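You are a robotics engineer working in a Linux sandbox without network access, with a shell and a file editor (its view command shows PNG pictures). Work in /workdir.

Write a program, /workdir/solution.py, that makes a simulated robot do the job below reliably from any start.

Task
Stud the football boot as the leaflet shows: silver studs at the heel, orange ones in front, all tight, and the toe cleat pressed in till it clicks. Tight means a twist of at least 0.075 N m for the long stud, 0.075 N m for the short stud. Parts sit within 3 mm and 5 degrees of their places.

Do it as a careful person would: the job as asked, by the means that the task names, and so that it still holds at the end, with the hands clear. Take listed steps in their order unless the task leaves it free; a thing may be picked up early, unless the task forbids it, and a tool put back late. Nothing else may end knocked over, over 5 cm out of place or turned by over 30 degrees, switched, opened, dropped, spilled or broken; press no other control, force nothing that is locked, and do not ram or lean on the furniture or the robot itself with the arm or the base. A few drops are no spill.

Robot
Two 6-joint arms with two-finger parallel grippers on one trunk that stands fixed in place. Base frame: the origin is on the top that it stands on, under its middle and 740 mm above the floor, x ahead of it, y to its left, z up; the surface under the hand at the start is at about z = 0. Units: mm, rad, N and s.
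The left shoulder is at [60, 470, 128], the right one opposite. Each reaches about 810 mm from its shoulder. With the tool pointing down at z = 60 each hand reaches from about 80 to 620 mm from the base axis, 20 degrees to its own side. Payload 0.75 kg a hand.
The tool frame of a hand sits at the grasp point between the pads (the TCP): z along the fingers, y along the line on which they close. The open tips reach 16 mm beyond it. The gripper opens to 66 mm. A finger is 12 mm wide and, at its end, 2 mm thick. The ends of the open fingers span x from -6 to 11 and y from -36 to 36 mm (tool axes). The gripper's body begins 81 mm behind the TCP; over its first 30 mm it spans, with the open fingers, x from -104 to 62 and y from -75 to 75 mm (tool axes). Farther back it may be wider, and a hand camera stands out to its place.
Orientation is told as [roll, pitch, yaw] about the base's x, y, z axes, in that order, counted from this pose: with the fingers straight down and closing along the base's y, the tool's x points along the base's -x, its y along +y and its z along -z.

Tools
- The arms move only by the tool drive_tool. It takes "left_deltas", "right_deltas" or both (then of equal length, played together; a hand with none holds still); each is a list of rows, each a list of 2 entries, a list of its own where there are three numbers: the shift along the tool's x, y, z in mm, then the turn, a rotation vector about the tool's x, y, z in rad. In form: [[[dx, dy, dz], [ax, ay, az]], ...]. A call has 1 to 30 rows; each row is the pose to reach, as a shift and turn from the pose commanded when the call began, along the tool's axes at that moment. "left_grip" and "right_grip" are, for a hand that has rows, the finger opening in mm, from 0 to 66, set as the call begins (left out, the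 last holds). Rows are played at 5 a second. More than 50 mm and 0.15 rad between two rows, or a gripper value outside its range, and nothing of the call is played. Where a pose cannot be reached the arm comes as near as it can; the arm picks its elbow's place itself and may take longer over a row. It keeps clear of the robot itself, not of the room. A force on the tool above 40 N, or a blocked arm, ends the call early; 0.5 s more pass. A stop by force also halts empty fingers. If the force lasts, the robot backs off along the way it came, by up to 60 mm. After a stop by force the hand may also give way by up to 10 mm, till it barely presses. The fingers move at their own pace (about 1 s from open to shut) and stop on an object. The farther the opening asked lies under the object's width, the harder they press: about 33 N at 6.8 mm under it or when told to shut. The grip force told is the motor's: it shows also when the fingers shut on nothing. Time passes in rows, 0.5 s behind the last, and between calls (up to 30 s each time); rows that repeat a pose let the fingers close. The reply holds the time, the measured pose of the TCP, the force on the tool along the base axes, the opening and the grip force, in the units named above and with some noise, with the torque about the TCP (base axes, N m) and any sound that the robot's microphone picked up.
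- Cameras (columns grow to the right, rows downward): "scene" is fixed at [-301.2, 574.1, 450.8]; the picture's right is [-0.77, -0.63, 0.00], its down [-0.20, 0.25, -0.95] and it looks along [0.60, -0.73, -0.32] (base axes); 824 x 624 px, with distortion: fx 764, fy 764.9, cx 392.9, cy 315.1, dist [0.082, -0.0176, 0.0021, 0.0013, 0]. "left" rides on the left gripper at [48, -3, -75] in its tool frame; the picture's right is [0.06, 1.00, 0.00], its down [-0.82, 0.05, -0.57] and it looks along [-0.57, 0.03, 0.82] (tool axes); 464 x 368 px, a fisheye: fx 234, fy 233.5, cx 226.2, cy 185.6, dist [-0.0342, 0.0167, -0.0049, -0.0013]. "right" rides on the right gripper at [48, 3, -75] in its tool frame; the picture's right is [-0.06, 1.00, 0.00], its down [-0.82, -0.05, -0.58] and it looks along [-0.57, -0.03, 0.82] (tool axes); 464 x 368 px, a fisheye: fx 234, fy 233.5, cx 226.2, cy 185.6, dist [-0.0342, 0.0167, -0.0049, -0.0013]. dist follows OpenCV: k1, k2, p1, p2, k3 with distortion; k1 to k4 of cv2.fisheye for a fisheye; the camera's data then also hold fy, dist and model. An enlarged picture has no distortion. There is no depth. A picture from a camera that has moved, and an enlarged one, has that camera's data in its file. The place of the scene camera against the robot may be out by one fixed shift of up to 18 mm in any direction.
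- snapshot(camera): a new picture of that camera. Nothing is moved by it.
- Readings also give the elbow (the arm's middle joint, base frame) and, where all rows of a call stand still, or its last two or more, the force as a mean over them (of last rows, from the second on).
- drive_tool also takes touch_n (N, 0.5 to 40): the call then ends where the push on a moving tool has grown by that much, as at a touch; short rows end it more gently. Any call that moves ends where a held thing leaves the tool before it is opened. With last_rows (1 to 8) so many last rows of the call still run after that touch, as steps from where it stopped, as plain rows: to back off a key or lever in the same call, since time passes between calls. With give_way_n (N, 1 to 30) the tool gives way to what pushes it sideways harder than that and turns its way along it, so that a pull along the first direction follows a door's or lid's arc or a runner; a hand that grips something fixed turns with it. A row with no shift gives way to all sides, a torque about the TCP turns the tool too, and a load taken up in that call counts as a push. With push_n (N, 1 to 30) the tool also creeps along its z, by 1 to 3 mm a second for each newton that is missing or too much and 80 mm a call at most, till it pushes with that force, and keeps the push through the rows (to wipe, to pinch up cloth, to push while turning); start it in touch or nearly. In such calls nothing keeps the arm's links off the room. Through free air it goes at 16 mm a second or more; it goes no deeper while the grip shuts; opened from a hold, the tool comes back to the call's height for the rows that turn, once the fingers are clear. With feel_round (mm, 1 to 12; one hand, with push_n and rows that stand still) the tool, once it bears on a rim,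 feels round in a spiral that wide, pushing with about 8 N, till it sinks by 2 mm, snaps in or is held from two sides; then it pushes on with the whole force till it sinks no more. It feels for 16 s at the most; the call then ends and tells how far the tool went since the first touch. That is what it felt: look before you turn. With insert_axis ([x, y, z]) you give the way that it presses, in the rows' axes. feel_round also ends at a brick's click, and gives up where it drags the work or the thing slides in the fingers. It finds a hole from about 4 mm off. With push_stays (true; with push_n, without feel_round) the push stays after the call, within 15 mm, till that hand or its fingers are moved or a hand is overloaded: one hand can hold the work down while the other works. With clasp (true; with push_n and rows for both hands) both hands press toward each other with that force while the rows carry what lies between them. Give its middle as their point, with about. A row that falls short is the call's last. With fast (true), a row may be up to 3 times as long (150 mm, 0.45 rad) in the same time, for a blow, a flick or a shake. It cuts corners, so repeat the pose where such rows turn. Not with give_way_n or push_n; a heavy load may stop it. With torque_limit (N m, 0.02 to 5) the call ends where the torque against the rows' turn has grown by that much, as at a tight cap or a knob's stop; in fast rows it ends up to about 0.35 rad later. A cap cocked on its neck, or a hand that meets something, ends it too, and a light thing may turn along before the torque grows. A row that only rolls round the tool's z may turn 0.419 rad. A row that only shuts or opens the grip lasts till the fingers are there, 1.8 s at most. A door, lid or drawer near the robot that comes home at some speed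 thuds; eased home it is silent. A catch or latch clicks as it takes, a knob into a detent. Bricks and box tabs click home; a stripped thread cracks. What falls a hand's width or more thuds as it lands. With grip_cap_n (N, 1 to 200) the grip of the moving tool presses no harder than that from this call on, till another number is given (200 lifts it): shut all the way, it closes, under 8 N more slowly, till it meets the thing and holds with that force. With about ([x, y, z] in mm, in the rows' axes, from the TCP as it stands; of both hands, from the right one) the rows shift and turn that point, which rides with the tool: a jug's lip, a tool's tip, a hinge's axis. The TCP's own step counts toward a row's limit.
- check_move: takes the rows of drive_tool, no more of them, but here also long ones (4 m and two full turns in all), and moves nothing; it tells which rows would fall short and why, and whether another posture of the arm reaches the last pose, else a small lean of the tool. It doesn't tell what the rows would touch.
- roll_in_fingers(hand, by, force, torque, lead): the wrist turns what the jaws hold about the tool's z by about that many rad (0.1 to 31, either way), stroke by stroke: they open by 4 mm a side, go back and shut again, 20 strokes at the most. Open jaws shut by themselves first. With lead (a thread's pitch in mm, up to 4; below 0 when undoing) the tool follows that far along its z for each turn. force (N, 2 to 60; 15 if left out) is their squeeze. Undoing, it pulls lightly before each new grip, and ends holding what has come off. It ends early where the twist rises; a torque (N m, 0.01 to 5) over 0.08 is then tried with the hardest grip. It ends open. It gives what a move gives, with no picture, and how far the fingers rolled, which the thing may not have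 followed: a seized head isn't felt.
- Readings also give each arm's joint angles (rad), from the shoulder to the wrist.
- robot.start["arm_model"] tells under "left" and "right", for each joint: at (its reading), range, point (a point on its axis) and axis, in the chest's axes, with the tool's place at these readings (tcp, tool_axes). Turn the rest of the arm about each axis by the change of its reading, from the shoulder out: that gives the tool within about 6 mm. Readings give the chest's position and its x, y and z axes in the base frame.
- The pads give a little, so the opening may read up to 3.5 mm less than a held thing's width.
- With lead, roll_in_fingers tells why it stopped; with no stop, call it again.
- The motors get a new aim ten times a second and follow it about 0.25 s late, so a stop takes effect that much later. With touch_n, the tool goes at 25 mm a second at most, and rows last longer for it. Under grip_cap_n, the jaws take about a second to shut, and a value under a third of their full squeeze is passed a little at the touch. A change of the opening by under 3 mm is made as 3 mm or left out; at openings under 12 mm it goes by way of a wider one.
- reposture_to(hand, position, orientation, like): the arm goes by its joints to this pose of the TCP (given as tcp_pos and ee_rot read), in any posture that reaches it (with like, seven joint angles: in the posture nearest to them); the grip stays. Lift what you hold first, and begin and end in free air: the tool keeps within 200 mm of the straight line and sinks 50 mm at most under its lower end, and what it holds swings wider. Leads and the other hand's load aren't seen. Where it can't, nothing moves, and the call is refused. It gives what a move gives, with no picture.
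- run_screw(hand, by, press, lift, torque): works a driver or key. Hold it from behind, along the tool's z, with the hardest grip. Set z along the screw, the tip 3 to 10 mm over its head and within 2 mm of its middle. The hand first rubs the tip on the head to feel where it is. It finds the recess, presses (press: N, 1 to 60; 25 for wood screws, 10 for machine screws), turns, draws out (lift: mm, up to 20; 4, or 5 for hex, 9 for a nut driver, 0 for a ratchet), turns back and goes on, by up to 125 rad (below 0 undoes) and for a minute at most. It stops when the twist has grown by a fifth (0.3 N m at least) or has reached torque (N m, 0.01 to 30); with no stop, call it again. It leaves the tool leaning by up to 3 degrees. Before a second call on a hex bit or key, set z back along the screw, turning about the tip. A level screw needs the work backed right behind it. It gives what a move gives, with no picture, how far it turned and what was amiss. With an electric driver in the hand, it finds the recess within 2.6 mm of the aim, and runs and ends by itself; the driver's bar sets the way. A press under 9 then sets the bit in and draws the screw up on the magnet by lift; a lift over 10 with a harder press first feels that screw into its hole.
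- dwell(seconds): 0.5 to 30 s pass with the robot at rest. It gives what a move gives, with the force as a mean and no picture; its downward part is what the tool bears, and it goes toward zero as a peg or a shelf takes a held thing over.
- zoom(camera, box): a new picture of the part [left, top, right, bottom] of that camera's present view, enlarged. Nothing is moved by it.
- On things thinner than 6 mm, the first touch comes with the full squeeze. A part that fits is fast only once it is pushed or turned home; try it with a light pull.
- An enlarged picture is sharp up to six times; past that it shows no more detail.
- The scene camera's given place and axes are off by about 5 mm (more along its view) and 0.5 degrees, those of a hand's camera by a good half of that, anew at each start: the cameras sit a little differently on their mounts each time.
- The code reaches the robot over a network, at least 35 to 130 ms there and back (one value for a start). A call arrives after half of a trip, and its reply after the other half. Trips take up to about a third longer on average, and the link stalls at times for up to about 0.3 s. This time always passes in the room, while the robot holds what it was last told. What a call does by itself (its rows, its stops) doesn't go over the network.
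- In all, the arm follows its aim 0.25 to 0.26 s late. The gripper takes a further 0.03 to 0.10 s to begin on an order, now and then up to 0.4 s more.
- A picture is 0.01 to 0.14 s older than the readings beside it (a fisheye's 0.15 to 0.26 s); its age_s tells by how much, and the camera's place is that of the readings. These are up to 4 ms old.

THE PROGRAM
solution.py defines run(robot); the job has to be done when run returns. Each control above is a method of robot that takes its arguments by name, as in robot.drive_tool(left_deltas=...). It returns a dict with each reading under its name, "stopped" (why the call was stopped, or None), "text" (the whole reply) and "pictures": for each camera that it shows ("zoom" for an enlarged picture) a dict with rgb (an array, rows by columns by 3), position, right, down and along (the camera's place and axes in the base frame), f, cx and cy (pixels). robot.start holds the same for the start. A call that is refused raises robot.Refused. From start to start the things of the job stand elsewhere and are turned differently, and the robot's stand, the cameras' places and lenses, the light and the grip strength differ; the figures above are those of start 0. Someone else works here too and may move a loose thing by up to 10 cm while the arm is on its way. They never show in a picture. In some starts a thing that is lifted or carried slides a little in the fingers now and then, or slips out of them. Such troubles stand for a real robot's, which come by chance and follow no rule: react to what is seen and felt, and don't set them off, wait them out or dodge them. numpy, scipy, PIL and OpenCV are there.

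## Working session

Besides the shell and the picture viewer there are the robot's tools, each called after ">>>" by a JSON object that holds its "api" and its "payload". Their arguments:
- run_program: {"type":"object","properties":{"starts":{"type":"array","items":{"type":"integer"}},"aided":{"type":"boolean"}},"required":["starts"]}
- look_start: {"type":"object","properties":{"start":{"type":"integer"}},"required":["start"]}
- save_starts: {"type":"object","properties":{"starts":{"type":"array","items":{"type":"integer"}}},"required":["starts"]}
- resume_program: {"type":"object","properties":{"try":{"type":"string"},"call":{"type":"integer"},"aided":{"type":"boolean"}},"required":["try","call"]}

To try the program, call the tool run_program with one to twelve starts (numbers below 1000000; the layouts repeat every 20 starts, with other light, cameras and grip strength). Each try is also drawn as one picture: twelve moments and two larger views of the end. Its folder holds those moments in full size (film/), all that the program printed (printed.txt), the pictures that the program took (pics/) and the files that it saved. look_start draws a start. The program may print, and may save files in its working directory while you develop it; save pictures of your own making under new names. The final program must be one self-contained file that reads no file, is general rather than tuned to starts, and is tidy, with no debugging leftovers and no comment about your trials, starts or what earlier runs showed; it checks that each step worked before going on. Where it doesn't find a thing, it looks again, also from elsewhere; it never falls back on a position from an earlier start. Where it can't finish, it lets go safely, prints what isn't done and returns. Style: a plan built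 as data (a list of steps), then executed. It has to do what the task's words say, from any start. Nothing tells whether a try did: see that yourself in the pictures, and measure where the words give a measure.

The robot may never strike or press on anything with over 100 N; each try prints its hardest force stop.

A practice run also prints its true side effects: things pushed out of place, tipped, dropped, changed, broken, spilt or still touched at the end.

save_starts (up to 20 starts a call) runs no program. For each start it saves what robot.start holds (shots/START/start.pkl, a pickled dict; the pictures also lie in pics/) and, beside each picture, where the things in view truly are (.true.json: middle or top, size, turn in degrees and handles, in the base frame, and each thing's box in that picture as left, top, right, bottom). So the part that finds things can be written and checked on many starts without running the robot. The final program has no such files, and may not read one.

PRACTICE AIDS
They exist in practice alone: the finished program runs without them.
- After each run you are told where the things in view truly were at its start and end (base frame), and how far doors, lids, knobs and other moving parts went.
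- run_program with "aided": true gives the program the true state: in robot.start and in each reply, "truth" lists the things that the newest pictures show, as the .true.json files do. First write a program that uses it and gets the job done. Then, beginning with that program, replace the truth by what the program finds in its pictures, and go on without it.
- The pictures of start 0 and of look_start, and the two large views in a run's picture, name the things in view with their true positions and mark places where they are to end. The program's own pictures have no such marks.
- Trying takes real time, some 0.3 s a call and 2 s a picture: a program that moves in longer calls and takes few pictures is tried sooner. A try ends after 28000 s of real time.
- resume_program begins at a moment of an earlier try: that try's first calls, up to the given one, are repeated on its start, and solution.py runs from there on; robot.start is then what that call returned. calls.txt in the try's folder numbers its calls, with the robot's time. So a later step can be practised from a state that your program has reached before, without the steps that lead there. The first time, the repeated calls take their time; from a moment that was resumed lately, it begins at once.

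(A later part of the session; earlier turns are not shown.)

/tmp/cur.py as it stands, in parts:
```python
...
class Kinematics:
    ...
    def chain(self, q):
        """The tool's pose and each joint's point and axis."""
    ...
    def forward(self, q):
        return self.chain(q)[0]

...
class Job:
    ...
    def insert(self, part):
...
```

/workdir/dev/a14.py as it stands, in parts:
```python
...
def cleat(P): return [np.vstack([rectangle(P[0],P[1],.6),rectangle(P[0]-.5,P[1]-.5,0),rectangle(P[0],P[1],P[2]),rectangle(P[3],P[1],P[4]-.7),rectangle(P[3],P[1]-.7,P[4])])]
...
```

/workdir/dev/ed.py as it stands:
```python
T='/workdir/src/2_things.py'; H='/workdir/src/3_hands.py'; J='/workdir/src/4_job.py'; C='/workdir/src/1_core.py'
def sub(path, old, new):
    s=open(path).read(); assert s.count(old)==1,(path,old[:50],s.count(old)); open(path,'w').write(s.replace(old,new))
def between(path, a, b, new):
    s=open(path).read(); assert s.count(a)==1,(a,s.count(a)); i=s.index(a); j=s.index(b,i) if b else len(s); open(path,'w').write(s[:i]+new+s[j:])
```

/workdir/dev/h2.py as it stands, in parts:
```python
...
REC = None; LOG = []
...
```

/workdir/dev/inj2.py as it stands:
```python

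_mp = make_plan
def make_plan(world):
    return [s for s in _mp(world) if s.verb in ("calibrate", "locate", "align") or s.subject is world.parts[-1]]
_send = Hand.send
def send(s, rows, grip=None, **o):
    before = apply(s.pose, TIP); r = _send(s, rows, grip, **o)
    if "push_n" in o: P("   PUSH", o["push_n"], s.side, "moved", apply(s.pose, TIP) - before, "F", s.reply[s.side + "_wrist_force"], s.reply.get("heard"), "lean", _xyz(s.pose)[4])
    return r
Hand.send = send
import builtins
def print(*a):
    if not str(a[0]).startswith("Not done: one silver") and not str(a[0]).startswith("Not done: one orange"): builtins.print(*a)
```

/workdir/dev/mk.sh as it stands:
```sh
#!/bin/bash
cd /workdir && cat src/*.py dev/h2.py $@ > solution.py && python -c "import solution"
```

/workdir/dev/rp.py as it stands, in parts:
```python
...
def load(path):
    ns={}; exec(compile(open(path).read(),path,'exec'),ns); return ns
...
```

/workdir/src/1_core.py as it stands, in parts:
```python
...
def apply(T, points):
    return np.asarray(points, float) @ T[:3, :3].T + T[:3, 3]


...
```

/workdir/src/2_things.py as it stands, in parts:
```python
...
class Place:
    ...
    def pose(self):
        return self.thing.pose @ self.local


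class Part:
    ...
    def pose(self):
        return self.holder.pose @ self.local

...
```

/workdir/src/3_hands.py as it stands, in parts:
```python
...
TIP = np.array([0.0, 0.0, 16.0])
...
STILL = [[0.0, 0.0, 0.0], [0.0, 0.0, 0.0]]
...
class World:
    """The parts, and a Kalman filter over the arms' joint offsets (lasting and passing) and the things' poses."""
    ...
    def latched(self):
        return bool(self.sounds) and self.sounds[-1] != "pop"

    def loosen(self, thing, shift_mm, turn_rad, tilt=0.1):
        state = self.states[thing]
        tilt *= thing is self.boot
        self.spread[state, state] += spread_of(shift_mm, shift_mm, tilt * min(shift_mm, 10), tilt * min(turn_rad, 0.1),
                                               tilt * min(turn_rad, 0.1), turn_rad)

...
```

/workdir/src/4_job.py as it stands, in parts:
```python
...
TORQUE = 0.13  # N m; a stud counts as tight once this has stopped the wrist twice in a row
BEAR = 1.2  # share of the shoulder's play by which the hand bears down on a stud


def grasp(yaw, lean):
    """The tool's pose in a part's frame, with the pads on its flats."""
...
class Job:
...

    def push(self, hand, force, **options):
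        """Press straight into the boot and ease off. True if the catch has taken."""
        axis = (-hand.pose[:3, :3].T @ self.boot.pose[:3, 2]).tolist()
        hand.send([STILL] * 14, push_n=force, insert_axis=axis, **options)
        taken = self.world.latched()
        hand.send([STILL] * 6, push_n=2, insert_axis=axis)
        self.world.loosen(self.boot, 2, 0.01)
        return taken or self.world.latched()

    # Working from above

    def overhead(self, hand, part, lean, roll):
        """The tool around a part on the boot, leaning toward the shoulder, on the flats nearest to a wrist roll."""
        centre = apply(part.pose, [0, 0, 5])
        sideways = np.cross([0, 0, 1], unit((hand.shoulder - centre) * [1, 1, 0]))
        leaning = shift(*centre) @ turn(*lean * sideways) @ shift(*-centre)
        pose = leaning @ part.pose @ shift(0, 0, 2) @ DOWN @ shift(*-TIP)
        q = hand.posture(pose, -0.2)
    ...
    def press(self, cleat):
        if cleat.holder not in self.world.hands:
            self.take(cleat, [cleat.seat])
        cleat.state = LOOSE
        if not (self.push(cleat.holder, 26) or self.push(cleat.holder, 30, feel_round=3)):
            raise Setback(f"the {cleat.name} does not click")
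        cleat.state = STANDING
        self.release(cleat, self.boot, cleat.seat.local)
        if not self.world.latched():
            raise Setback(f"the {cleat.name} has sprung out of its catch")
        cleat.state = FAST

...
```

>>> {"api": "run_program", "payload": {"starts": [5834,8,28,14,34,54]}}

```text
start 5834: the program ran to its end; ended at 204 s after 108 calls; force stops 0; side effects: none; picture: runs/031_start5834/film.png
truly, at the start (base frame, mm): mounted football boot middle [258.0, 37.0, 85.0], turned -5.0 degrees; long stud middle [305.0, 190.0, 25.0], turned -90.0 degrees; long stud middle [245.0, 190.0, 25.0], turned -90.0 degrees; short stud middle [320.0, -230.0, 23.0], turned -90.0 degrees; short stud middle [265.0, -230.0, 23.0], turned -90.0 degrees; short stud middle [320.0, -285.0, 23.0], turned -90.0 degrees; short stud middle [265.0, -285.0, 23.0], turned -90.0 degrees; toe cleat middle [210.0, -257.0, 24.0], turned -90.0 degrees; stud kit board middle [275.0, -25.0, 10.0], turned -90.0 degrees; stud leaflet middle [570.0, -25.0, 133.0], turned -90.0 degrees
truly, at the end (base frame, mm): mounted football boot middle [258.0, 36.0, 85.0], turned -5.0 degrees; long stud middle [305.0, 190.0, 25.0], turned -90.0 degrees; long stud middle [245.0, 190.0, 25.0], turned -90.0 degrees; short stud middle [320.0, -230.0, 23.0], turned -90.0 degrees; short stud middle [265.0, -230.0, 23.0], turned -90.0 degrees; short stud middle [320.0, -285.0, 23.0], turned -90.0 degrees; short stud middle [265.0, -285.0, 23.0], turned -90.0 degrees; toe cleat middle [367.0, 19.0, 165.0], turned 175.0 degrees
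press toe cleat: the toe cleat does not click
press toe cleat: the toe cleat does not click
 108  204.1 END real 313.10

start 8: the program ran to its end; ended at 106 s after 62 calls; force stops 0; side effects: none; picture: runs/031_start8/film.png
truly, at the start (base frame, mm): mounted football boot middle [302.0, 0.0, 85.0], turned -13.0 degrees; long stud middle [355.0, 190.0, 25.0], turned -90.0 degrees; long stud middle [295.0, 190.0, 25.0], turned -90.0 degrees; short stud middle [370.0, -230.0, 23.0], turned -90.0 degrees; short stud middle [315.0, -230.0, 23.0], turned -90.0 degrees; short stud middle [370.0, -285.0, 23.0], turned -90.0 degrees; short stud middle [315.0, -285.0, 23.0], turned -90.0 degrees; toe cleat middle [260.0, -257.0, 24.0], turned -90.0 degrees; stud kit board middle [325.0, -25.0, 10.0], turned -90.0 degrees; stud leaflet middle [620.0, -25.0, 133.0], turned -90.0 degrees
truly, at the end (base frame, mm): mounted football boot middle [302.0, 1.0, 85.0], turned -13.0 degrees; long stud middle [355.0, 190.0, 25.0], turned -90.0 degrees; long stud middle [295.0, 190.0, 25.0], turned -90.0 degrees; short stud middle [370.0, -230.0, 23.0], turned -90.0 degrees; short stud middle [315.0, -230.0, 23.0], turned -90.0 degrees; short stud middle [370.0, -285.0, 23.0], turned -90.0 degrees; short stud middle [315.0, -285.0, 23.0], turned -90.0 degrees; toe cleat middle [408.0, -32.0, 165.0], turned 168.0 degrees
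  62  105.8 END real 131.52

start 28: the program ran to its end; ended at 104 s after 64 calls; force stops 1, the hardest at 41 N; side effects: none; picture: runs/031_start28/film.png
truly, at the start (base frame, mm): mounted football boot middle [302.0, 1.0, 85.0], turned -13.0 degrees; long stud middle [355.0, 190.0, 25.0], turned -90.0 degrees; long stud middle [295.0, 190.0, 25.0], turned -90.0 degrees; short stud middle [370.0, -230.0, 23.0], turned -90.0 degrees; short stud middle [315.0, -230.0, 23.0], turned -90.0 degrees; short stud middle [370.0, -285.0, 23.0], turned -90.0 degrees; short stud middle [315.0, -285.0, 23.0], turned -90.0 degrees; toe cleat middle [260.0, -257.0, 24.0], turned -90.0 degrees; stud kit board middle [325.0, -25.0, 10.0], turned -90.0 degrees; stud leaflet middle [620.0, -25.0, 133.0], turned -90.0 degrees
truly, at the end (base frame, mm): mounted football boot middle [302.0, 1.0, 85.0], turned -13.0 degrees; long stud middle [355.0, 190.0, 25.0], turned -90.0 degrees; long stud middle [295.0, 190.0, 25.0], turned -90.0 degrees; short stud middle [370.0, -230.0, 23.0], turned -90.0 degrees; short stud middle [315.0, -230.0, 23.0], turned -90.0 degrees; short stud middle [370.0, -285.0, 23.0], turned -90.0 degrees; short stud middle [315.0, -285.0, 23.0], turned -90.0 degrees; toe cleat middle [408.0, -31.0, 165.0], turned 168.0 degrees
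  64  104.4 END real 126.53

start 14: the program ran to its end; ended at 102 s after 61 calls; force stops 0; side effects: none; picture: runs/031_start14/film.png
truly, at the start (base frame, mm): mounted football boot middle [258.0, 37.0, 85.0], turned -5.0 degrees; long stud middle [305.0, 190.0, 25.0], turned -90.0 degrees; long stud middle [245.0, 190.0, 25.0], turned -90.0 degrees; short stud middle [320.0, -230.0, 23.0], turned -90.0 degrees; short stud middle [265.0, -230.0, 23.0], turned -90.0 degrees; short stud middle [320.0, -285.0, 23.0], turned -90.0 degrees; short stud middle [265.0, -285.0, 23.0], turned -90.0 degrees; toe cleat middle [210.0, -257.0, 24.0], turned -90.0 degrees; stud kit board middle [275.0, -25.0, 10.0], turned -90.0 degrees; stud leaflet middle [570.0, -25.0, 133.0], turned -90.0 degrees
truly, at the end (base frame, mm): mounted football boot middle [258.0, 37.0, 85.0], turned -5.0 degrees; long stud middle [305.0, 190.0, 25.0], turned -90.0 degrees; long stud middle [245.0, 190.0, 25.0], turned -90.0 degrees; short stud middle [320.0, -230.0, 23.0], turned -90.0 degrees; short stud middle [265.0, -230.0, 23.0], turned -90.0 degrees; short stud middle [320.0, -285.0, 23.0], turned -90.0 degrees; short stud middle [265.0, -285.0, 23.0], turned -90.0 degrees; toe cleat middle [368.0, 19.0, 165.0], turned 175.0 degrees
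  61  102.3 END real 116.90

start 34: the program ran to its end; ended at 112 s after 64 calls; force stops 0; side effects: none; picture: runs/031_start34/film.png
truly, at the start (base frame, mm): mounted football boot middle [258.0, 37.0, 85.0], turned -5.0 degrees; long stud middle [305.0, 190.0, 25.0], turned -90.0 degrees; long stud middle [245.0, 190.0, 25.0], turned -90.0 degrees; short stud middle [320.0, -230.0, 23.0], turned -90.0 degrees; short stud middle [265.0, -230.0, 23.0], turned -90.0 degrees; short stud middle [320.0, -285.0, 23.0], turned -90.0 degrees; short stud middle [265.0, -285.0, 23.0], turned -90.0 degrees; toe cleat middle [210.0, -257.0, 24.0], turned -90.0 degrees; stud kit board middle [275.0, -25.0, 10.0], turned -90.0 degrees; stud leaflet middle [570.0, -25.0, 133.0], turned -90.0 degrees
truly, at the end (base frame, mm): mounted football boot middle [258.0, 37.0, 85.0], turned -5.0 degrees; long stud middle [305.0, 190.0, 25.0], turned -90.0 degrees; long stud middle [245.0, 190.0, 25.0], turned -90.0 degrees; short stud middle [320.0, -230.0, 23.0], turned -90.0 degrees; short stud middle [265.0, -230.0, 23.0], turned -90.0 degrees; short stud middle [320.0, -285.0, 23.0], turned -90.0 degrees; short stud middle [265.0, -285.0, 23.0], turned -90.0 degrees; toe cleat middle [368.0, 19.0, 165.0], turned 175.0 degrees
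  64  111.7 END real 119.97

start 54: the program ran to its end; ended at 110 s after 68 calls; force stops 0; side effects: none; picture: runs/031_start54/film.png
truly, at the start (base frame, mm): mounted football boot middle [258.0, 37.0, 85.0], turned -5.0 degrees; long stud middle [305.0, 190.0, 25.0], turned -90.0 degrees; long stud middle [245.0, 190.0, 25.0], turned -90.0 degrees; short stud middle [320.0, -230.0, 23.0], turned -90.0 degrees; short stud middle [265.0, -230.0, 23.0], turned -90.0 degrees; short stud middle [320.0, -285.0, 23.0], turned -90.0 degrees; short stud middle [265.0, -285.0, 23.0], turned -90.0 degrees; toe cleat middle [210.0, -257.0, 24.0], turned -90.0 degrees; stud kit board middle [275.0, -25.0, 10.0], turned -90.0 degrees; stud leaflet middle [570.0, -25.0, 133.0], turned -90.0 degrees
truly, at the end (base frame, mm): mounted football boot middle [258.0, 37.0, 85.0], turned -5.0 degrees; long stud middle [305.0, 190.0, 25.0], turned -90.0 degrees; long stud middle [245.0, 190.0, 25.0], turned -90.0 degrees; short stud middle [320.0, -230.0, 23.0], turned -90.0 degrees; short stud middle [265.0, -230.0, 23.0], turned -90.0 degrees; short stud middle [320.0, -285.0, 23.0], turned -90.0 degrees; short stud middle [265.0, -285.0, 23.0], turned -90.0 degrees; toe cleat middle [368.0, 19.0, 165.0], turned 175.0 degrees
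  68  110.2 END real 128.84
```

```bash
cd /workdir && for s in 5834 8 28 14 34 54; do echo == $s; grep -h "PUSH\|SETBACK\|drive:" runs/031_start$s/log.txt | grep -v "drive: heard" | cut -c1-190 ; done; awk '/PRESS/{print p; print} {if(/off_seat/)p=$0}' runs/031_start5834/log.txt; grep "measure" runs/031_start5834/log.txt | sed 's/step.*local/local/' | cut -c1-130
```

```text
== 5834
  54   87.5    PUSH 26 right moved [ 2.05  3.1  -2.61] F [1.6, -0.3, 30.9] None lean 21.49
  55   89.4    PUSH 2 right moved [-0.6  -0.52  0.23] F [-4.0, -6.2, 7.7] None lean 19.98
  56  106.6    drive: the right tool went since the first touch: [-1.3, -0.2, 0.0]
  56  106.6    PUSH 30 right moved [-1.01 -0.36 -0.21] F [14.2, 8.2, 17.7] None lean 20.12
  57  108.4    PUSH 2 right moved [-1.31 -1.85  0.68] F [7.9, -1.0, 9.1] None lean 19.41
  57  108.4 !! SETBACK the toe cleat does not click
  76  132.0    PUSH 26 right moved [ 1.54  2.35 -2.  ] F [0.2, -1.2, 31.4] None lean 22.78
  77  133.9    PUSH 2 right moved [-0.48 -0.79  0.14] F [-1.7, -4.0, 7.4] None lean 21.34
  78  150.9    drive: the right tool went since the first touch: [0.1, 0.3, -0.2]
  78  150.9    PUSH 30 right moved [ 0.14  0.24 -0.25] F [-3.7, -5.2, 9.4] None lean 21.13
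  79  152.7    PUSH 2 right moved [0.16 0.59 0.19] F [-5.4, -6.6, 8.4] None lean 21.06
  79  152.7 !! SETBACK the toe cleat does not click
  95  175.1    PUSH 26 right moved [ 0.86  0.99 -1.61] F [-1.1, -5.3, 30.6] snap lean 22.87
  96  176.9    PUSH 2 right moved [-0.05  0.18 -0.04] F [-4.7, -8.8, 6.6] None lean 21.71
== 8
  48   75.3    PUSH 26 right moved [ 1.89  2.88 -2.38] F [-0.3, -3.7, 31.6] None lean 13.01
  49   77.1    PUSH 2 right moved [-0.51 -0.48  0.37] F [-4.7, -7.1, 6.1] None lean 11.71
  50   81.9    drive: the right tool went since the first touch: [0.5, 0.3, -1.1] | heard: snap | stopped in row 14 (right hand): it sank and bears again, or is held from two sides
  50   81.9    PUSH 30 right moved [ 0.6   0.32 -0.85] F [6.5, 7.1, 10.6] snap lean 11.61
  51   83.7    PUSH 2 right moved [ 0.04 -0.01 -0.02] F [6.5, 7.3, 11.1] None lean 11.91
== 28
  50   76.0    PUSH 26 right moved [ 2.56  2.89 -2.05] F [-0.7, -5.3, 31.7] None lean 12.88
  51   77.8    PUSH 2 right moved [-0.38 -0.34  0.29] F [-5.5, -7.7, 6.3] None lean 11.64
  52   81.2    drive: the right tool went since the first touch: [0.3, 0.3, -1.3] | heard: snap | stopped in row 14 (right hand): the force on the tool passed its limit at 41 N (the readings
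  52   81.2    PUSH 30 right moved [-0.02  0.13 -1.45] F [-4.8, -4.0, -2.0] snap lean 11.53
  53   83.0    PUSH 2 right moved [ 0.04  0.03 -0.01] F [-5.5, -6.3, -1.5] None lean 11.66
== 14
  48   74.4    PUSH 26 right moved [ 1.65  3.56 -3.85] F [2.1, 1.5, 30.4] snap lean 20.24
  49   76.2    PUSH 2 right moved [-0.03  0.12  0.07] F [-0.3, -0.3, 13.2] None lean 18.98
== 34
  51   82.2    PUSH 26 right moved [ 2.07  3.19 -3.81] F [1.5, 1.6, 31.6] None lean 19.53
  52   84.0    PUSH 2 right moved [-0.64 -0.99 -0.27] F [-5.3, -7.4, 7.3] snap lean 17.83
== 54
  55   81.7    PUSH 26 right moved [ 1.62  3.24 -2.14] F [0.7, -1.0, 32.1] snap lean 19.41
  56   83.5    PUSH 2 right moved [-0.26 -0.48 -0.01] F [-4.1, -7.9, 7.0] None lean 18.15
  53   83.6    off_seat [0.41 1.96]
  53   83.6 PRESS toe cleat
  75  128.2    off_seat [0.26 1.56]
  75  128.2 PRESS toe cleat
  94  171.2    off_seat [0.34 1.  ]
  94  171.2 PRESS toe cleat
  31   50.3    measure toe cleat share 0.99 local [ -64.87 -232.42   20.01    0.09    0.11] in tool [-6.01  0.55 41.19] []
  35   56.9    measure toe cleat share 0.96 local [ -64.6  -232.39   20.12    0.07    0.11] in tool [ 1.26  0.22 19.31] []
  38   62.3    measure toe cleat share 0.96 local [  0.36  -0.08  22.01 179.61  16.13] in tool [ 0.36 -0.08 22.01] []
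  42   69.5    measure toe cleat share 0.98 local [  0.32  -0.12  22.01 179.52  16.14] in tool [ 0.32 -0.12 22.01] []
  53   83.6    measure toe cleat share 0.98 local [  0.28  -0.14  22.06 179.46  16.25] in tool [ 0.28 -0.14 22.06] []
  63  115.8    measure toe cleat share 0.94 local [  0.13  -0.19  21.81 179.28  17.16] in tool [ 0.13 -0.19 21.81] []
  72  126.1    measure toe cleat share 0.95 local [  0.16  -0.17  21.61 179.29  17.24] in tool [ 0.16 -0.17 21.61] []
  75  128.2    measure toe cleat share 0.97 local [  0.17  -0.19  21.6  179.32  17.22] in tool [ 0.17 -0.19 21.6 ] []
  86  162.6    measure toe cleat share 0.96 local [  0.01  -0.22  21.43 179.27  18.09] in tool [ 0.01 -0.22 21.43] []
  94  171.2    measure toe cleat share 0.98 local [  0.    -0.23  21.41 179.29  18.11] in tool [ 0.   -0.23 21.41] []
 106  196.7    measure toe cleat share 0.95 local [111.02  -6.63  -2.9   89.83   0.8 ] in tool [-4.33 -0.58 41.46] []
```

```bash
cd /workdir && cat src/*.py > /tmp/cur.py && cat > dev/psh.py <<'E'
import sys,glob,pickle,numpy as np
sys.path.insert(0,'/workdir/dev')
from rp import load
ns=load('/tmp/cur.py'); np.set_printoptions(precision=0,suppress=True,linewidth=200)
rows=[]
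for d in sorted(sum((glob.glob(f'/workdir/runs/{p}_*/log.pkl') for p in sys.argv[1:]),[])):
    L=pickle.load(open(d,'rb'))[0]
    j=next((i for i,(n,k,r) in enumerate(L) if 'push_n' in k),None)
    if j is None: continue
    s='right' if 'right_deltas' in L[j][1] else 'left'; K=ns['Kinematics'](L[0][2],s)
    i=max(i for i in range(j) if s+'_joint angles' in L[i][2])
    q0,q1,q2=(np.array(L[a][2][s+'_joint angles'])[ns['JOINTS']]*K.sense for a in (i,j,j+1))
    T0,p,ax=K.chain(q0); T1=K.forward(q1); T2=K.forward(q2)
    rv=lambda T: ns['Rotation'].from_matrix(T[:3,:3]@T0[:3,:3].T).as_rotvec()
    rad=np.cross(ax[1],[0,0,1]); B=np.array([ax[1],rad,[0,0,1]])
    tip=ns['apply'](T0,ns['TIP']); lean=B@np.cross([0,0,-1],T0[:3,2])
    rows.append((np.linalg.norm((tip-p[1])[:2]),d.split('/')[-2][4:],s[0],lean[:2]*1e3,B@rv(T1)*1e3,B@rv(T2)*1e3,(q1-q0)*1e3,L[j][2].get('heard'),L[j+1][2].get('heard')))
for r in sorted(rows,key=lambda r:r[0]): print('%.0f'%r[0],*r[1:])
E
python dev/psh.py 024 027 029 031
```

```text
387 start411 r [-24. -29.] [-48.   2.   2.] [-29.   2.   3.] [  0. -28.  45.   2. -65.   0.] snap None
406 start404 r [ 44. -39.] [-60.   0.   3.] [-39.   0.   4.] [  0. -38.  57.   0. -79.   0.] snap None
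407 start204 r [ 31. -44.] [-53.   0.   1.] [-30.   0.   0.] [  0. -35.  59.   0. -77.   2.] snap None
413 start201 r [  9. -10.] [-50.   0.   3.] [-32.   0.   2.] [  2. -32.  55.   0. -73.   0.] snap None
453 start416 l [ 30. -66.] [-63.   0.   2.] [-41.   1.  -2.] [  0. -47.  82.   0. -98.   4.] snap None
453 start216 l [ 26. -58.] [-61.   2.   3.] [-38.   2.   0.] [  0. -45.  76.  -2. -92.   2.] snap None
459 start417 r [-5. 10.] [-53.  -0.   0.] [-33.  -0.   1.] [  0. -37.  63.   0. -79.  -1.] snap None
463 start5222 r [23. 37.] [-63.  -0.  -4.] [-36.  -0.  -2.] [   0.  -52.   92.    0. -103.    0.] snap None
463 start202 r [35. 55.] [-64.  -2.  -5.] [-37.  -2.   1.] [   0.  -49.   85.   -2. -100.    0.] snap None
463 start418 r [-16. -35.] [-56.   0.  -1.] [-33.   0.  -2.] [ -2. -38.  68.   0. -86.   2.] snap None
501 start413 l [38.  2.] [-63.  -2.  -0.] [-36.  -2.  -2.] [  -2.  -63.  115.    2. -115.    2.] snap None
521 start209 r [-16. -23.] [-66.  -0.   1.] [-39.  -0.  -0.] [   0.  -72.  134.    0. -128.    2.] snap None
522 start406 r [ 26. -45.] [-71.   1.   5.] [-42.   1.   0.] [   0.  -84.  155.    2. -142.    2.] snap None
523 start206 r [ 32. -52.] [-74.  -1.   6.] [-47.  -1.   2.] [   0.  -89.  162.    0. -147.    2.] snap None
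531 start219 r [ -63. -105.] [-75.  -4.   1.] [-43.  -4.   1.] [   0.  -77.  144.   -4. -141.   14.] snap None
531 start419 r [ -67. -107.] [-71.  -4.   1.] [-42.  -4.  -3.] [   1.  -73.  137.   -4. -134.   14.] snap None
540 start415 r [-116.   30.] [-69.   1.  -2.] [-41.   1.  -0.] [  -2.  -71.  136.    1. -134.   -4.] snap None
541 start215 r [-113.   17.] [-70.   4.   1.] [-41.   3.   4.] [   0.  -68.  129.    4. -131.   -3.] snap None
556 start208 r [-174.  100.] [-72.   4.  -4.] [-56.   5.  -2.] [   0.  -57.  126.    5. -141.  -10.] snap None
560 start8 r [-182.   97.] [-75.  -0.  -7.] [-53.  -1.  -1.] [   0.  -66.  132.    0. -141.   -7.] None None
560 start28 r [-182.  100.] [-73.  -0.  -7.] [-55.  -0.  -3.] [   0.  -64.  129.    0. -138.   -7.] None None
560 start408 r [-163.  104.] [-73.   1.  -6.] [-50.   2.  -6.] [   0.  -68.  138.    1. -143.   -9.] snap None
568 start207 r [-216. -131.] [-64. -11.   3.] [-44.  -7.   4.] [   2.  -67.  136.  -14. -132.   17.] snap None
573 start5834 r [-241.  117.] [-83.   4.  -3.] [-55.   4.   2.] [  -1.  -71.  150.    8. -161.  -18.] None None
574 start34 r [-212.  111.] [-84.   5.  -4.] [-50.   6.  -5.] [  -4.  -78.  164.    8. -169.  -19.] None snap
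574 start14 r [-225.  111.] [-76.  10.  -5.] [-51.   7.  -4.] [  -2.  -66.  146.   12. -155.  -15.] snap None
574 start54 r [-210.  116.] [-76.   9.  -2.] [-50.   9.  -5.] [  -3.  -71.  146.   12. -150.  -19.] snap None
576 start214 r [-207.   92.] [-75.   7.  -2.] [-52.   8.  -2.] [  -4.  -87.  174.   10. -161.  -17.] snap None
576 start5834 r [-198.  102.] [-80.   6.   2.] [-59.   5.   2.] [  -1.  -95.  189.    9. -173.  -21.] snap pop
576 start407 r [-219. -135.] [-66.  -9.  -5.] [-43.  -3.  -7.] [   3.  -76.  154.  -14. -141.   28.] snap None
586 start210 r [-284. -118.] [-69.  -3.   4.] [-49.  -1.  -1.] [   0.  -70.  152.   -6. -150.   15.] snap None
586 start410 r [-281. -104.] [-70.  -3.   6.] [-50.  -3.   3.] [   2.  -70.  150.   -5. -150.   12.] snap None
```

```bash
cd /workdir && python - <<'E'
import pickle
L=pickle.load(open('/workdir/runs/031_start8/log.pkl','rb'))[0]
for i in (48,49): print([l for l in L[i][2]['text'].split('\n') if not l.startswith(('left_','right_','chest'))])
E
PYTHONPATH=dev python - <<'E'
from ed import *
between(J,'''    def push(self, hand, force, **options):''','''    # Working from above''','''    def push(self, hand, force, rock):
        """Press straight into the boot, rocking by that angle, and ease off. True if the catch has taken.

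        The soft arm tips the hand about the shoulder's axis as it presses, so the rows turn it the other way.
        """
        axes = hand.pose[:3, :3].T
        inward, across = -axes @ self.boot.pose[:3, 2], axes @ hand.arm.chain(hand.q)[2][1]
        righting = across * TIPPING * force * np.linalg.norm((apply(hand.pose, TIP) - hand.shoulder)[:2])
        turns = [righting * min(k / 5, 1) for k in range(1, 11)]
        turns += [righting + rock * (np.cos(a) * across + np.sin(a) * np.cross(inward, across))
                  for a in np.arange(16 if rock else 0) * np.pi / 4] + [righting] * 4
        hand.send([[STILL[0], each.tolist()] for each in turns], push_n=force, insert_axis=inward.tolist(),
                  about=TIP.tolist())
        taken = self.world.latched()
        hand.send([STILL] * 6, push_n=2, insert_axis=inward.tolist())
        self.world.loosen(self.boot, 2, 0.01)
        return taken or self.world.latched()

''')
sub(J,'''self.push(cleat.holder, 26) or self.push(cleat.holder, 30, feel_round=3)''','''self.push(cleat.holder, 26, 0.0) or self.push(cleat.holder, 30, 0.05)''')
sub(J,'''BEAR = 1.2 ''','''TIPPING = 5e-6  # rad by which a push tips the hand, for each N and each mm of reach
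BEAR = 1.2 ''')
E
dev/mk.sh dev/inj2.py
```

```text
['time_s: 75.3', "right joints allow a turn about the tool's z of: [0.349, -5.585]"]
['time_s: 77.1', "right joints allow a turn about the tool's z of: [0.349, -5.585]"]
```

>>> {"api": "run_program", "payload": {"starts": [5834,8,28,4]}}

```text
start 5834: the program ran to its end; ended at 112 s after 64 calls; force stops 0; side effects: none; picture: runs/032_start5834/film.png
truly, at the start (base frame, mm): mounted football boot middle [258.0, 37.0, 85.0], turned -5.0 degrees; long stud middle [305.0, 190.0, 25.0], turned -90.0 degrees; long stud middle [245.0, 190.0, 25.0], turned -90.0 degrees; short stud middle [320.0, -230.0, 23.0], turned -90.0 degrees; short stud middle [265.0, -230.0, 23.0], turned -90.0 degrees; short stud middle [320.0, -285.0, 23.0], turned -90.0 degrees; short stud middle [265.0, -285.0, 23.0], turned -90.0 degrees; toe cleat middle [210.0, -257.0, 24.0], turned -90.0 degrees; stud kit board middle [275.0, -25.0, 10.0], turned -90.0 degrees; stud leaflet middle [570.0, -25.0, 133.0], turned -90.0 degrees
truly, at the end (base frame, mm): mounted football boot middle [258.0, 36.0, 85.0], turned -5.0 degrees; long stud middle [305.0, 190.0, 25.0], turned -90.0 degrees; long stud middle [245.0, 190.0, 25.0], turned -90.0 degrees; short stud middle [320.0, -230.0, 23.0], turned -90.0 degrees; short stud middle [265.0, -230.0, 23.0], turned -90.0 degrees; short stud middle [320.0, -285.0, 23.0], turned -90.0 degrees; short stud middle [265.0, -285.0, 23.0], turned -90.0 degrees; toe cleat middle [368.0, 19.0, 165.0], turned 175.0 degrees
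  64  111.8 END real 127.14

start 8: the program ran to its end; ended at 105 s after 62 calls; force stops 0; side effects: none; picture: runs/032_start8/film.png
truly, at the start (base frame, mm): mounted football boot middle [302.0, 0.0, 85.0], turned -13.0 degrees; long stud middle [355.0, 190.0, 25.0], turned -90.0 degrees; long stud middle [295.0, 190.0, 25.0], turned -90.0 degrees; short stud middle [370.0, -230.0, 23.0], turned -90.0 degrees; short stud middle [315.0, -230.0, 23.0], turned -90.0 degrees; short stud middle [370.0, -285.0, 23.0], turned -90.0 degrees; short stud middle [315.0, -285.0, 23.0], turned -90.0 degrees; toe cleat middle [260.0, -257.0, 24.0], turned -90.0 degrees; stud kit board middle [325.0, -25.0, 10.0], turned -90.0 degrees; stud leaflet middle [620.0, -25.0, 133.0], turned -90.0 degrees
truly, at the end (base frame, mm): mounted football boot middle [302.0, 0.0, 85.0], turned -13.0 degrees; long stud middle [355.0, 190.0, 25.0], turned -90.0 degrees; long stud middle [295.0, 190.0, 25.0], turned -90.0 degrees; short stud middle [370.0, -230.0, 23.0], turned -90.0 degrees; short stud middle [315.0, -230.0, 23.0], turned -90.0 degrees; short stud middle [370.0, -285.0, 23.0], turned -90.0 degrees; short stud middle [315.0, -285.0, 23.0], turned -90.0 degrees; toe cleat middle [408.0, -32.0, 165.0], turned 167.0 degrees
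  62  105.1 END real 116.85

start 28: the program ran to its end; ended at 98 s after 60 calls; force stops 0; side effects: none; picture: runs/032_start28/film.png
truly, at the start (base frame, mm): mounted football boot middle [302.0, 1.0, 85.0], turned -13.0 degrees; long stud middle [355.0, 190.0, 25.0], turned -90.0 degrees; long stud middle [295.0, 190.0, 25.0], turned -90.0 degrees; short stud middle [370.0, -230.0, 23.0], turned -90.0 degrees; short stud middle [315.0, -230.0, 23.0], turned -90.0 degrees; short stud middle [370.0, -285.0, 23.0], turned -90.0 degrees; short stud middle [315.0, -285.0, 23.0], turned -90.0 degrees; toe cleat middle [260.0, -257.0, 24.0], turned -90.0 degrees; stud kit board middle [325.0, -25.0, 10.0], turned -90.0 degrees; stud leaflet middle [620.0, -25.0, 133.0], turned -90.0 degrees
truly, at the end (base frame, mm): mounted football boot middle [302.0, 1.0, 85.0], turned -13.0 degrees; long stud middle [355.0, 190.0, 25.0], turned -90.0 degrees; long stud middle [295.0, 190.0, 25.0], turned -90.0 degrees; short stud middle [370.0, -230.0, 23.0], turned -90.0 degrees; short stud middle [315.0, -230.0, 23.0], turned -90.0 degrees; short stud middle [370.0, -285.0, 23.0], turned -90.0 degrees; short stud middle [315.0, -285.0, 23.0], turned -90.0 degrees; toe cleat middle [408.0, -32.0, 165.0], turned 167.0 degrees
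  60   97.8 END real 110.97

start 4: the program ran to its end; ended at 103 s after 64 calls; force stops 0; side effects: none; picture: runs/032_start4/film.png
truly, at the start (base frame, mm): mounted football boot middle [223.0, 3.0, 85.0], turned -77.0 degrees; long stud middle [255.0, 190.0, 25.0], turned -90.0 degrees; long stud middle [195.0, 190.0, 25.0], turned -90.0 degrees; short stud middle [270.0, -230.0, 23.0], turned -90.0 degrees; short stud middle [215.0, -230.0, 23.0], turned -90.0 degrees; short stud middle [270.0, -285.0, 23.0], turned -90.0 degrees; short stud middle [215.0, -285.0, 23.0], turned -90.0 degrees; toe cleat middle [160.0, -257.0, 24.0], turned -90.0 degrees; stud kit board middle [225.0, -25.0, 10.0], turned -90.0 degrees; stud leaflet middle [520.0, -25.0, 133.0], turned -90.0 degrees
truly, at the end (base frame, mm): mounted football boot middle [223.0, 3.0, 85.0], turned -77.0 degrees; long stud middle [255.0, 190.0, 25.0], turned -90.0 degrees; long stud middle [195.0, 190.0, 25.0], turned -90.0 degrees; short stud middle [270.0, -230.0, 23.0], turned -90.0 degrees; short stud middle [215.0, -230.0, 23.0], turned -90.0 degrees; short stud middle [270.0, -285.0, 23.0], turned -90.0 degrees; short stud middle [215.0, -285.0, 23.0], turned -90.0 degrees; toe cleat middle [241.0, -107.0, 164.0], turned -77.0 degrees
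  64  103.2 END real 113.75
```

```bash
cd /workdir && for s in 5834 8 28 4; do echo == $s; grep -h "PUSH\|SETBACK\|drive:" runs/032_start$s/log.txt | grep -v "drive: heard" | cut -c1-190 ; done; python dev/psh.py 032
```

```text
== 5834
  51   82.3    PUSH 26 right moved [ 1.5   2.14 -1.83] F [6.4, 7.7, 32.4] snap lean 17.27
  52   84.2    PUSH 2 right moved [-0.73 -1.08  0.24] F [-4.2, -5.5, 6.5] None lean 15.49
== 8
  49   78.4    PUSH 26 right moved [ 2.32  3.47 -2.92] F [4.2, 4.1, 32.4] snap lean 9.97
  50   80.2    PUSH 2 right moved [-0.42 -0.63  0.29] F [-4.8, -5.7, 7.6] None lean 8.80
  51   81.6    drive: right hand out of reach, approached as far as the arm can: row 1 (row 1: the arm can't take that pose from this posture; short by 0.0 mm and 0.052 rad)
== 28
  47   72.0    PUSH 26 right moved [ 1.82  2.92 -2.6 ] F [4.8, 3.5, 31.8] snap lean 9.99
  48   73.8    PUSH 2 right moved [-0.3  -0.42  0.43] F [-4.2, -6.3, 6.2] None lean 8.74
  49   75.2    drive: right hand out of reach, approached as far as the arm can: row 1 (row 1: the arm can't take that pose from this posture; short by 0.0 mm and 0.052 rad)
== 4
  53   84.0    PUSH 26 right moved [ 0.51  0.21 -3.28] F [-0.4, 0.0, 30.9] snap lean 0.76
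  54   85.8    PUSH 2 right moved [-0.02 -0.1  -0.07] F [-1.8, -3.7, 7.3] None lean 1.05
406 start4 r [ 30. -40.] [-13.  -2.   1.] [18. -2.  2.] [  0.  -5.  17.  -2. -25.   0.] snap None
559 start8 r [-181.  107.] [-17.   3.   1.] [7. 3. 5.] [ -1.  -2.  16.   4. -31.  -5.] snap None
560 start28 r [-189.  100.] [-16.   3.  -5.] [8. 2. 0.] [  0.  -2.  14.   2. -28.   2.] snap None
574 start5834 r [-231.  104.] [-21.   2.  -6.] [13.  2. -2.] [  0. -12.  33.   1. -42.   2.] snap None
```

```bash
cd /workdir && PYTHONPATH=dev python - <<'E'
from ed import *
between(J,'''    def push(self, hand, force, rock):''','''    # Working from above''','''    def push(self, hand):
        """Press the held part into the boot, rock it if it doesn't click, and ease off. True if it has clicked.

        The soft arm tips the hand about the shoulder's axis as it presses, so the rows turn it the other way.
        """
        axes = hand.pose[:3, :3].T
        inward, across = -axes @ self.boot.pose[:3, 2], axes @ hand.arm.chain(hand.q)[2][1]
        righting = across * TIPPING * np.linalg.norm((apply(hand.pose, TIP) - hand.shoulder)[:2])

        def bear(force, turns):
            hand.send([[STILL[0], each.tolist()] for each in turns], push_n=force, insert_axis=inward.tolist(),
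                      about=TIP.tolist())
            return self.world.latched()
        rocking = [0.06 * np.sin(a / 6) * (np.cos(a) * across + np.sin(a) * np.cross(inward, across))
                   for a in np.linspace(0, 6 * np.pi, 28)]
        clicked = bear(PUSH, [righting * min(k / 5, 1) for k in range(1, 15)]) or bear(PUSH + 4, rocking)
        self.world.loosen(self.boot, 2, 0.01)
        return bear(2, [-0.3 * righting] * 6) or clicked

''')
sub(J,'''(self.push(cleat.holder, 26, 0.0) or self.push(cleat.holder, 30, 0.05))''','''self.push(cleat.holder)''')
sub(J,'''TIPPING = 5e-6  # rad by which a push tips the hand, for each N and each mm of reach
''','')
sub(J,'''bears down on a stud
''','''bears down on a stud
PUSH = 26  # N on the cleat
TIPPING = 1.5e-4  # rad by which that push tips the hand, for each mm of reach
''')
E
cat >> dev/inj2.py <<'E'
_lat = World.latched; CNT = [0]
def latched(s):
    CNT[0] += 1
    return _lat(s) and not (CNT[0] == 1 and REC.start["left_tcp_pos"][2] % 2 < 0.7)
World.latched = latched
E
dev/mk.sh dev/inj2.py
```

```text
(no output)
```

>>> {"api": "run_program", "payload": {"starts": [48,74,27,30,35,39,26,31]}}

```text
start 48: the program ran to its end; ended at 102 s after 65 calls; force stops 0; side effects: none; picture: runs/033_start48/film.png
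truly, at the start (base frame, mm): mounted football boot middle [302.0, 1.0, 85.0], turned -13.0 degrees; long stud middle [355.0, 190.0, 25.0], turned -90.0 degrees; long stud middle [295.0, 190.0, 25.0], turned -90.0 degrees; short stud middle [370.0, -230.0, 23.0], turned -90.0 degrees; short stud middle [315.0, -230.0, 23.0], turned -90.0 degrees; short stud middle [370.0, -285.0, 23.0], turned -90.0 degrees; short stud middle [315.0, -285.0, 23.0], turned -90.0 degrees; toe cleat middle [260.0, -257.0, 24.0], turned -90.0 degrees; stud kit board middle [325.0, -25.0, 10.0], turned -90.0 degrees; stud leaflet middle [620.0, -25.0, 133.0], turned -90.0 degrees
truly, at the end (base frame, mm): mounted football boot middle [302.0, 1.0, 85.0], turned -13.0 degrees; long stud middle [355.0, 190.0, 25.0], turned -90.0 degrees; long stud middle [295.0, 190.0, 25.0], turned -90.0 degrees; short stud middle [370.0, -230.0, 23.0], turned -90.0 degrees; short stud middle [315.0, -230.0, 23.0], turned -90.0 degrees; short stud middle [370.0, -285.0, 23.0], turned -90.0 degrees; short stud middle [315.0, -285.0, 23.0], turned -90.0 degrees; toe cleat middle [408.0, -32.0, 165.0], turned 167.0 degrees
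  65  102.2 END real 116.27

start 74: the program ran to its end; ended at 119 s after 71 calls; force stops 1, the hardest at 43 N; side effects: none; picture: runs/033_start74/film.png
truly, at the start (base frame, mm): mounted football boot middle [258.0, 37.0, 85.0], turned -5.0 degrees; long stud middle [305.0, 190.0, 25.0], turned -90.0 degrees; long stud middle [245.0, 190.0, 25.0], turned -90.0 degrees; short stud middle [320.0, -230.0, 23.0], turned -90.0 degrees; short stud middle [265.0, -230.0, 23.0], turned -90.0 degrees; short stud middle [320.0, -285.0, 23.0], turned -90.0 degrees; short stud middle [265.0, -285.0, 23.0], turned -90.0 degrees; toe cleat middle [210.0, -257.0, 24.0], turned -90.0 degrees; stud kit board middle [275.0, -25.0, 10.0], turned -90.0 degrees; stud leaflet middle [570.0, -25.0, 133.0], turned -90.0 degrees
truly, at the end (base frame, mm): mounted football boot middle [258.0, 37.0, 85.0], turned -5.0 degrees; long stud middle [305.0, 190.0, 25.0], turned -90.0 degrees; long stud middle [245.0, 190.0, 25.0], turned -90.0 degrees; short stud middle [320.0, -230.0, 23.0], turned -90.0 degrees; short stud middle [265.0, -230.0, 23.0], turned -90.0 degrees; short stud middle [320.0, -285.0, 23.0], turned -90.0 degrees; short stud middle [265.0, -285.0, 23.0], turned -90.0 degrees; toe cleat middle [368.0, 19.0, 165.0], turned 175.0 degrees
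  71  118.8 END real 139.44

start 27: the program ran to its end; ended at 93 s after 57 calls; force stops 0; side effects: none; picture: runs/033_start27/film.png
truly, at the start (base frame, mm): mounted football boot middle [307.0, -52.0, 85.0], turned 18.0 degrees; long stud middle [355.0, 240.0, 25.0], turned -90.0 degrees; long stud middle [295.0, 240.0, 25.0], turned -90.0 degrees; short stud middle [370.0, -180.0, 23.0], turned -90.0 degrees; short stud middle [315.0, -180.0, 23.0], turned -90.0 degrees; short stud middle [370.0, -235.0, 23.0], turned -90.0 degrees; short stud middle [315.0, -235.0, 23.0], turned -90.0 degrees; toe cleat middle [260.0, -207.0, 24.0], turned -90.0 degrees; stud kit board middle [325.0, 25.0, 10.0], turned -90.0 degrees; stud leaflet middle [619.0, 40.0, 133.0], turned -90.0 degrees
truly, at the end (base frame, mm): mounted football boot middle [307.0, -52.0, 85.0], turned 18.0 degrees; long stud middle [355.0, 240.0, 25.0], turned -90.0 degrees; long stud middle [295.0, 240.0, 25.0], turned -90.0 degrees; short stud middle [370.0, -180.0, 23.0], turned -90.0 degrees; short stud middle [315.0, -180.0, 23.0], turned -90.0 degrees; short stud middle [370.0, -235.0, 23.0], turned -90.0 degrees; short stud middle [315.0, -235.0, 23.0], turned -90.0 degrees; toe cleat middle [415.0, -24.0, 164.0], turned -162.0 degrees
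  57   93.1 END real 111.84

start 30: the program ran to its end; ended at 114 s after 71 calls; force stops 0; side effects: none; picture: runs/033_start30/film.png
truly, at the start (base frame, mm): mounted football boot middle [268.0, -46.0, 85.0], turned 52.0 degrees; long stud middle [305.0, 190.0, 25.0], turned -90.0 degrees; long stud middle [245.0, 190.0, 25.0], turned -90.0 degrees; short stud middle [320.0, -230.0, 23.0], turned -90.0 degrees; short stud middle [265.0, -230.0, 23.0], turned -90.0 degrees; short stud middle [320.0, -285.0, 23.0], turned -90.0 degrees; short stud middle [265.0, -285.0, 23.0], turned -90.0 degrees; toe cleat middle [210.0, -258.0, 24.0], turned -90.0 degrees; stud kit board middle [275.0, -25.0, 10.0], turned -90.0 degrees; stud leaflet middle [574.0, -39.0, 133.0], turned -90.0 degrees
truly, at the end (base frame, mm): mounted football boot middle [268.0, -46.0, 85.0], turned 52.0 degrees; long stud middle [305.0, 190.0, 25.0], turned -90.0 degrees; long stud middle [245.0, 190.0, 25.0], turned -90.0 degrees; short stud middle [320.0, -230.0, 23.0], turned -90.0 degrees; short stud middle [265.0, -230.0, 23.0], turned -90.0 degrees; short stud middle [320.0, -285.0, 23.0], turned -90.0 degrees; short stud middle [265.0, -285.0, 23.0], turned -90.0 degrees; toe cleat middle [342.0, 38.0, 164.0], turned -128.0 degrees
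  71  114.0 END real 146.91

start 35: the program ran to its end; ended at 110 s after 65 calls; force stops 1, the hardest at 42 N; side effects: none; picture: runs/033_start35/film.png
truly, at the start (base frame, mm): mounted football boot middle [222.0, 35.0, 85.0], turned -13.0 degrees; long stud middle [255.0, 190.0, 25.0], turned -90.0 degrees; long stud middle [195.0, 190.0, 25.0], turned -90.0 degrees; short stud middle [270.0, -230.0, 23.0], turned -90.0 degrees; short stud middle [215.0, -230.0, 23.0], turned -90.0 degrees; short stud middle [270.0, -285.0, 23.0], turned -90.0 degrees; short stud middle [215.0, -285.0, 23.0], turned -90.0 degrees; toe cleat middle [160.0, -257.0, 24.0], turned -90.0 degrees; stud leaflet middle [522.0, 50.0, 133.0], turned -90.0 degrees; stud kit board middle [225.0, -25.0, 10.0], turned -90.0 degrees
truly, at the end (base frame, mm): mounted football boot middle [222.0, 35.0, 85.0], turned -13.0 degrees; long stud middle [255.0, 190.0, 25.0], turned -90.0 degrees; long stud middle [195.0, 190.0, 25.0], turned -90.0 degrees; short stud middle [270.0, -230.0, 23.0], turned -90.0 degrees; short stud middle [215.0, -230.0, 23.0], turned -90.0 degrees; short stud middle [270.0, -285.0, 23.0], turned -90.0 degrees; short stud middle [215.0, -285.0, 23.0], turned -90.0 degrees; toe cleat middle [329.0, 5.0, 164.0], turned 168.0 degrees
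  65  110.3 END real 136.26

start 39: the program ran to its end; ended at 116 s after 62 calls; force stops 0; side effects: none; picture: runs/033_start39/film.png
truly, at the start (base frame, mm): mounted football boot middle [240.0, 109.0, 85.0], turned -57.0 degrees; long stud middle [298.0, 286.0, 25.0], turned -88.0 degrees; long stud middle [238.0, 285.0, 25.0], turned -88.0 degrees; short stud middle [325.0, -133.0, 23.0], turned -88.0 degrees; short stud middle [270.0, -135.0, 23.0], turned -88.0 degrees; short stud middle [327.0, -188.0, 23.0], turned -88.0 degrees; short stud middle [272.0, -190.0, 23.0], turned -88.0 degrees; toe cleat middle [216.0, -164.0, 24.0], turned -88.0 degrees; stud kit board middle [274.0, 71.0, 10.0], turned -88.0 degrees; stud leaflet middle [571.0, 64.0, 133.0], turned -90.0 degrees
truly, at the end (base frame, mm): mounted football boot middle [240.0, 109.0, 85.0], turned -57.0 degrees; long stud middle [298.0, 286.0, 25.0], turned -88.0 degrees; long stud middle [238.0, 285.0, 25.0], turned -88.0 degrees; short stud middle [325.0, -133.0, 23.0], turned -88.0 degrees; short stud middle [270.0, -135.0, 23.0], turned -88.0 degrees; short stud middle [327.0, -188.0, 23.0], turned -88.0 degrees; short stud middle [272.0, -190.0, 23.0], turned -88.0 degrees; toe cleat middle [295.0, 12.0, 164.0], turned 123.0 degrees
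  62  116.5 END real 135.05

start 26: the program ran to its end; ended at 108 s after 65 calls; force stops 0; side effects: none; picture: runs/033_start26/film.png
truly, at the start (base frame, mm): mounted football boot middle [258.0, -71.0, 85.0], turned 14.0 degrees; long stud middle [305.0, 190.0, 25.0], turned -90.0 degrees; long stud middle [245.0, 190.0, 25.0], turned -90.0 degrees; short stud middle [320.0, -230.0, 23.0], turned -90.0 degrees; short stud middle [265.0, -230.0, 23.0], turned -90.0 degrees; short stud middle [320.0, -285.0, 23.0], turned -90.0 degrees; short stud middle [265.0, -285.0, 23.0], turned -90.0 degrees; toe cleat middle [210.0, -257.0, 24.0], turned -90.0 degrees; stud kit board middle [275.0, -25.0, 10.0], turned -90.0 degrees; stud leaflet middle [570.0, -25.0, 133.0], turned -90.0 degrees
truly, at the end (base frame, mm): mounted football boot middle [258.0, -71.0, 85.0], turned 14.0 degrees; long stud middle [305.0, 190.0, 25.0], turned -90.0 degrees; long stud middle [245.0, 190.0, 25.0], turned -90.0 degrees; short stud middle [320.0, -230.0, 23.0], turned -90.0 degrees; short stud middle [265.0, -230.0, 23.0], turned -90.0 degrees; short stud middle [320.0, -285.0, 23.0], turned -90.0 degrees; short stud middle [265.0, -285.0, 23.0], turned -90.0 degrees; toe cleat middle [367.0, -49.0, 164.0], turned 15.0 degrees
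  65  107.8 END real 129.12

start 31: the program ran to its end; ended at 103 s after 63 calls; force stops 1, the hardest at 48 N; side effects: none; picture: runs/033_start31/film.png
truly, at the start (base frame, mm): mounted football boot middle [224.0, -97.0, 83.0], turned -179.0 degrees; long stud middle [301.0, 191.0, 25.0], turned -89.0 degrees; long stud middle [241.0, 191.0, 25.0], turned -89.0 degrees; short stud middle [321.0, -228.0, 23.0], turned -89.0 degrees; short stud middle [266.0, -229.0, 23.0], turned -89.0 degrees; short stud middle [322.0, -283.0, 23.0], turned -89.0 degrees; short stud middle [267.0, -284.0, 23.0], turned -89.0 degrees; toe cleat middle [212.0, -257.0, 24.0], turned -89.0 degrees; stud kit board middle [274.0, -24.0, 10.0], turned -89.0 degrees; stud leaflet middle [573.0, -44.0, 133.0], turned -89.0 degrees
truly, at the end (base frame, mm): mounted football boot middle [224.0, -96.0, 83.0], turned -179.0 degrees; long stud middle [301.0, 191.0, 25.0], turned -89.0 degrees; long stud middle [241.0, 191.0, 25.0], turned -89.0 degrees; short stud middle [321.0, -228.0, 23.0], turned -89.0 degrees; short stud middle [266.0, -229.0, 23.0], turned -89.0 degrees; short stud middle [322.0, -283.0, 23.0], turned -89.0 degrees; short stud middle [267.0, -284.0, 23.0], turned -89.0 degrees; toe cleat middle [112.0, -91.0, 162.0], turned 1.0 degrees
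  63  103.1 END real 126.78
```

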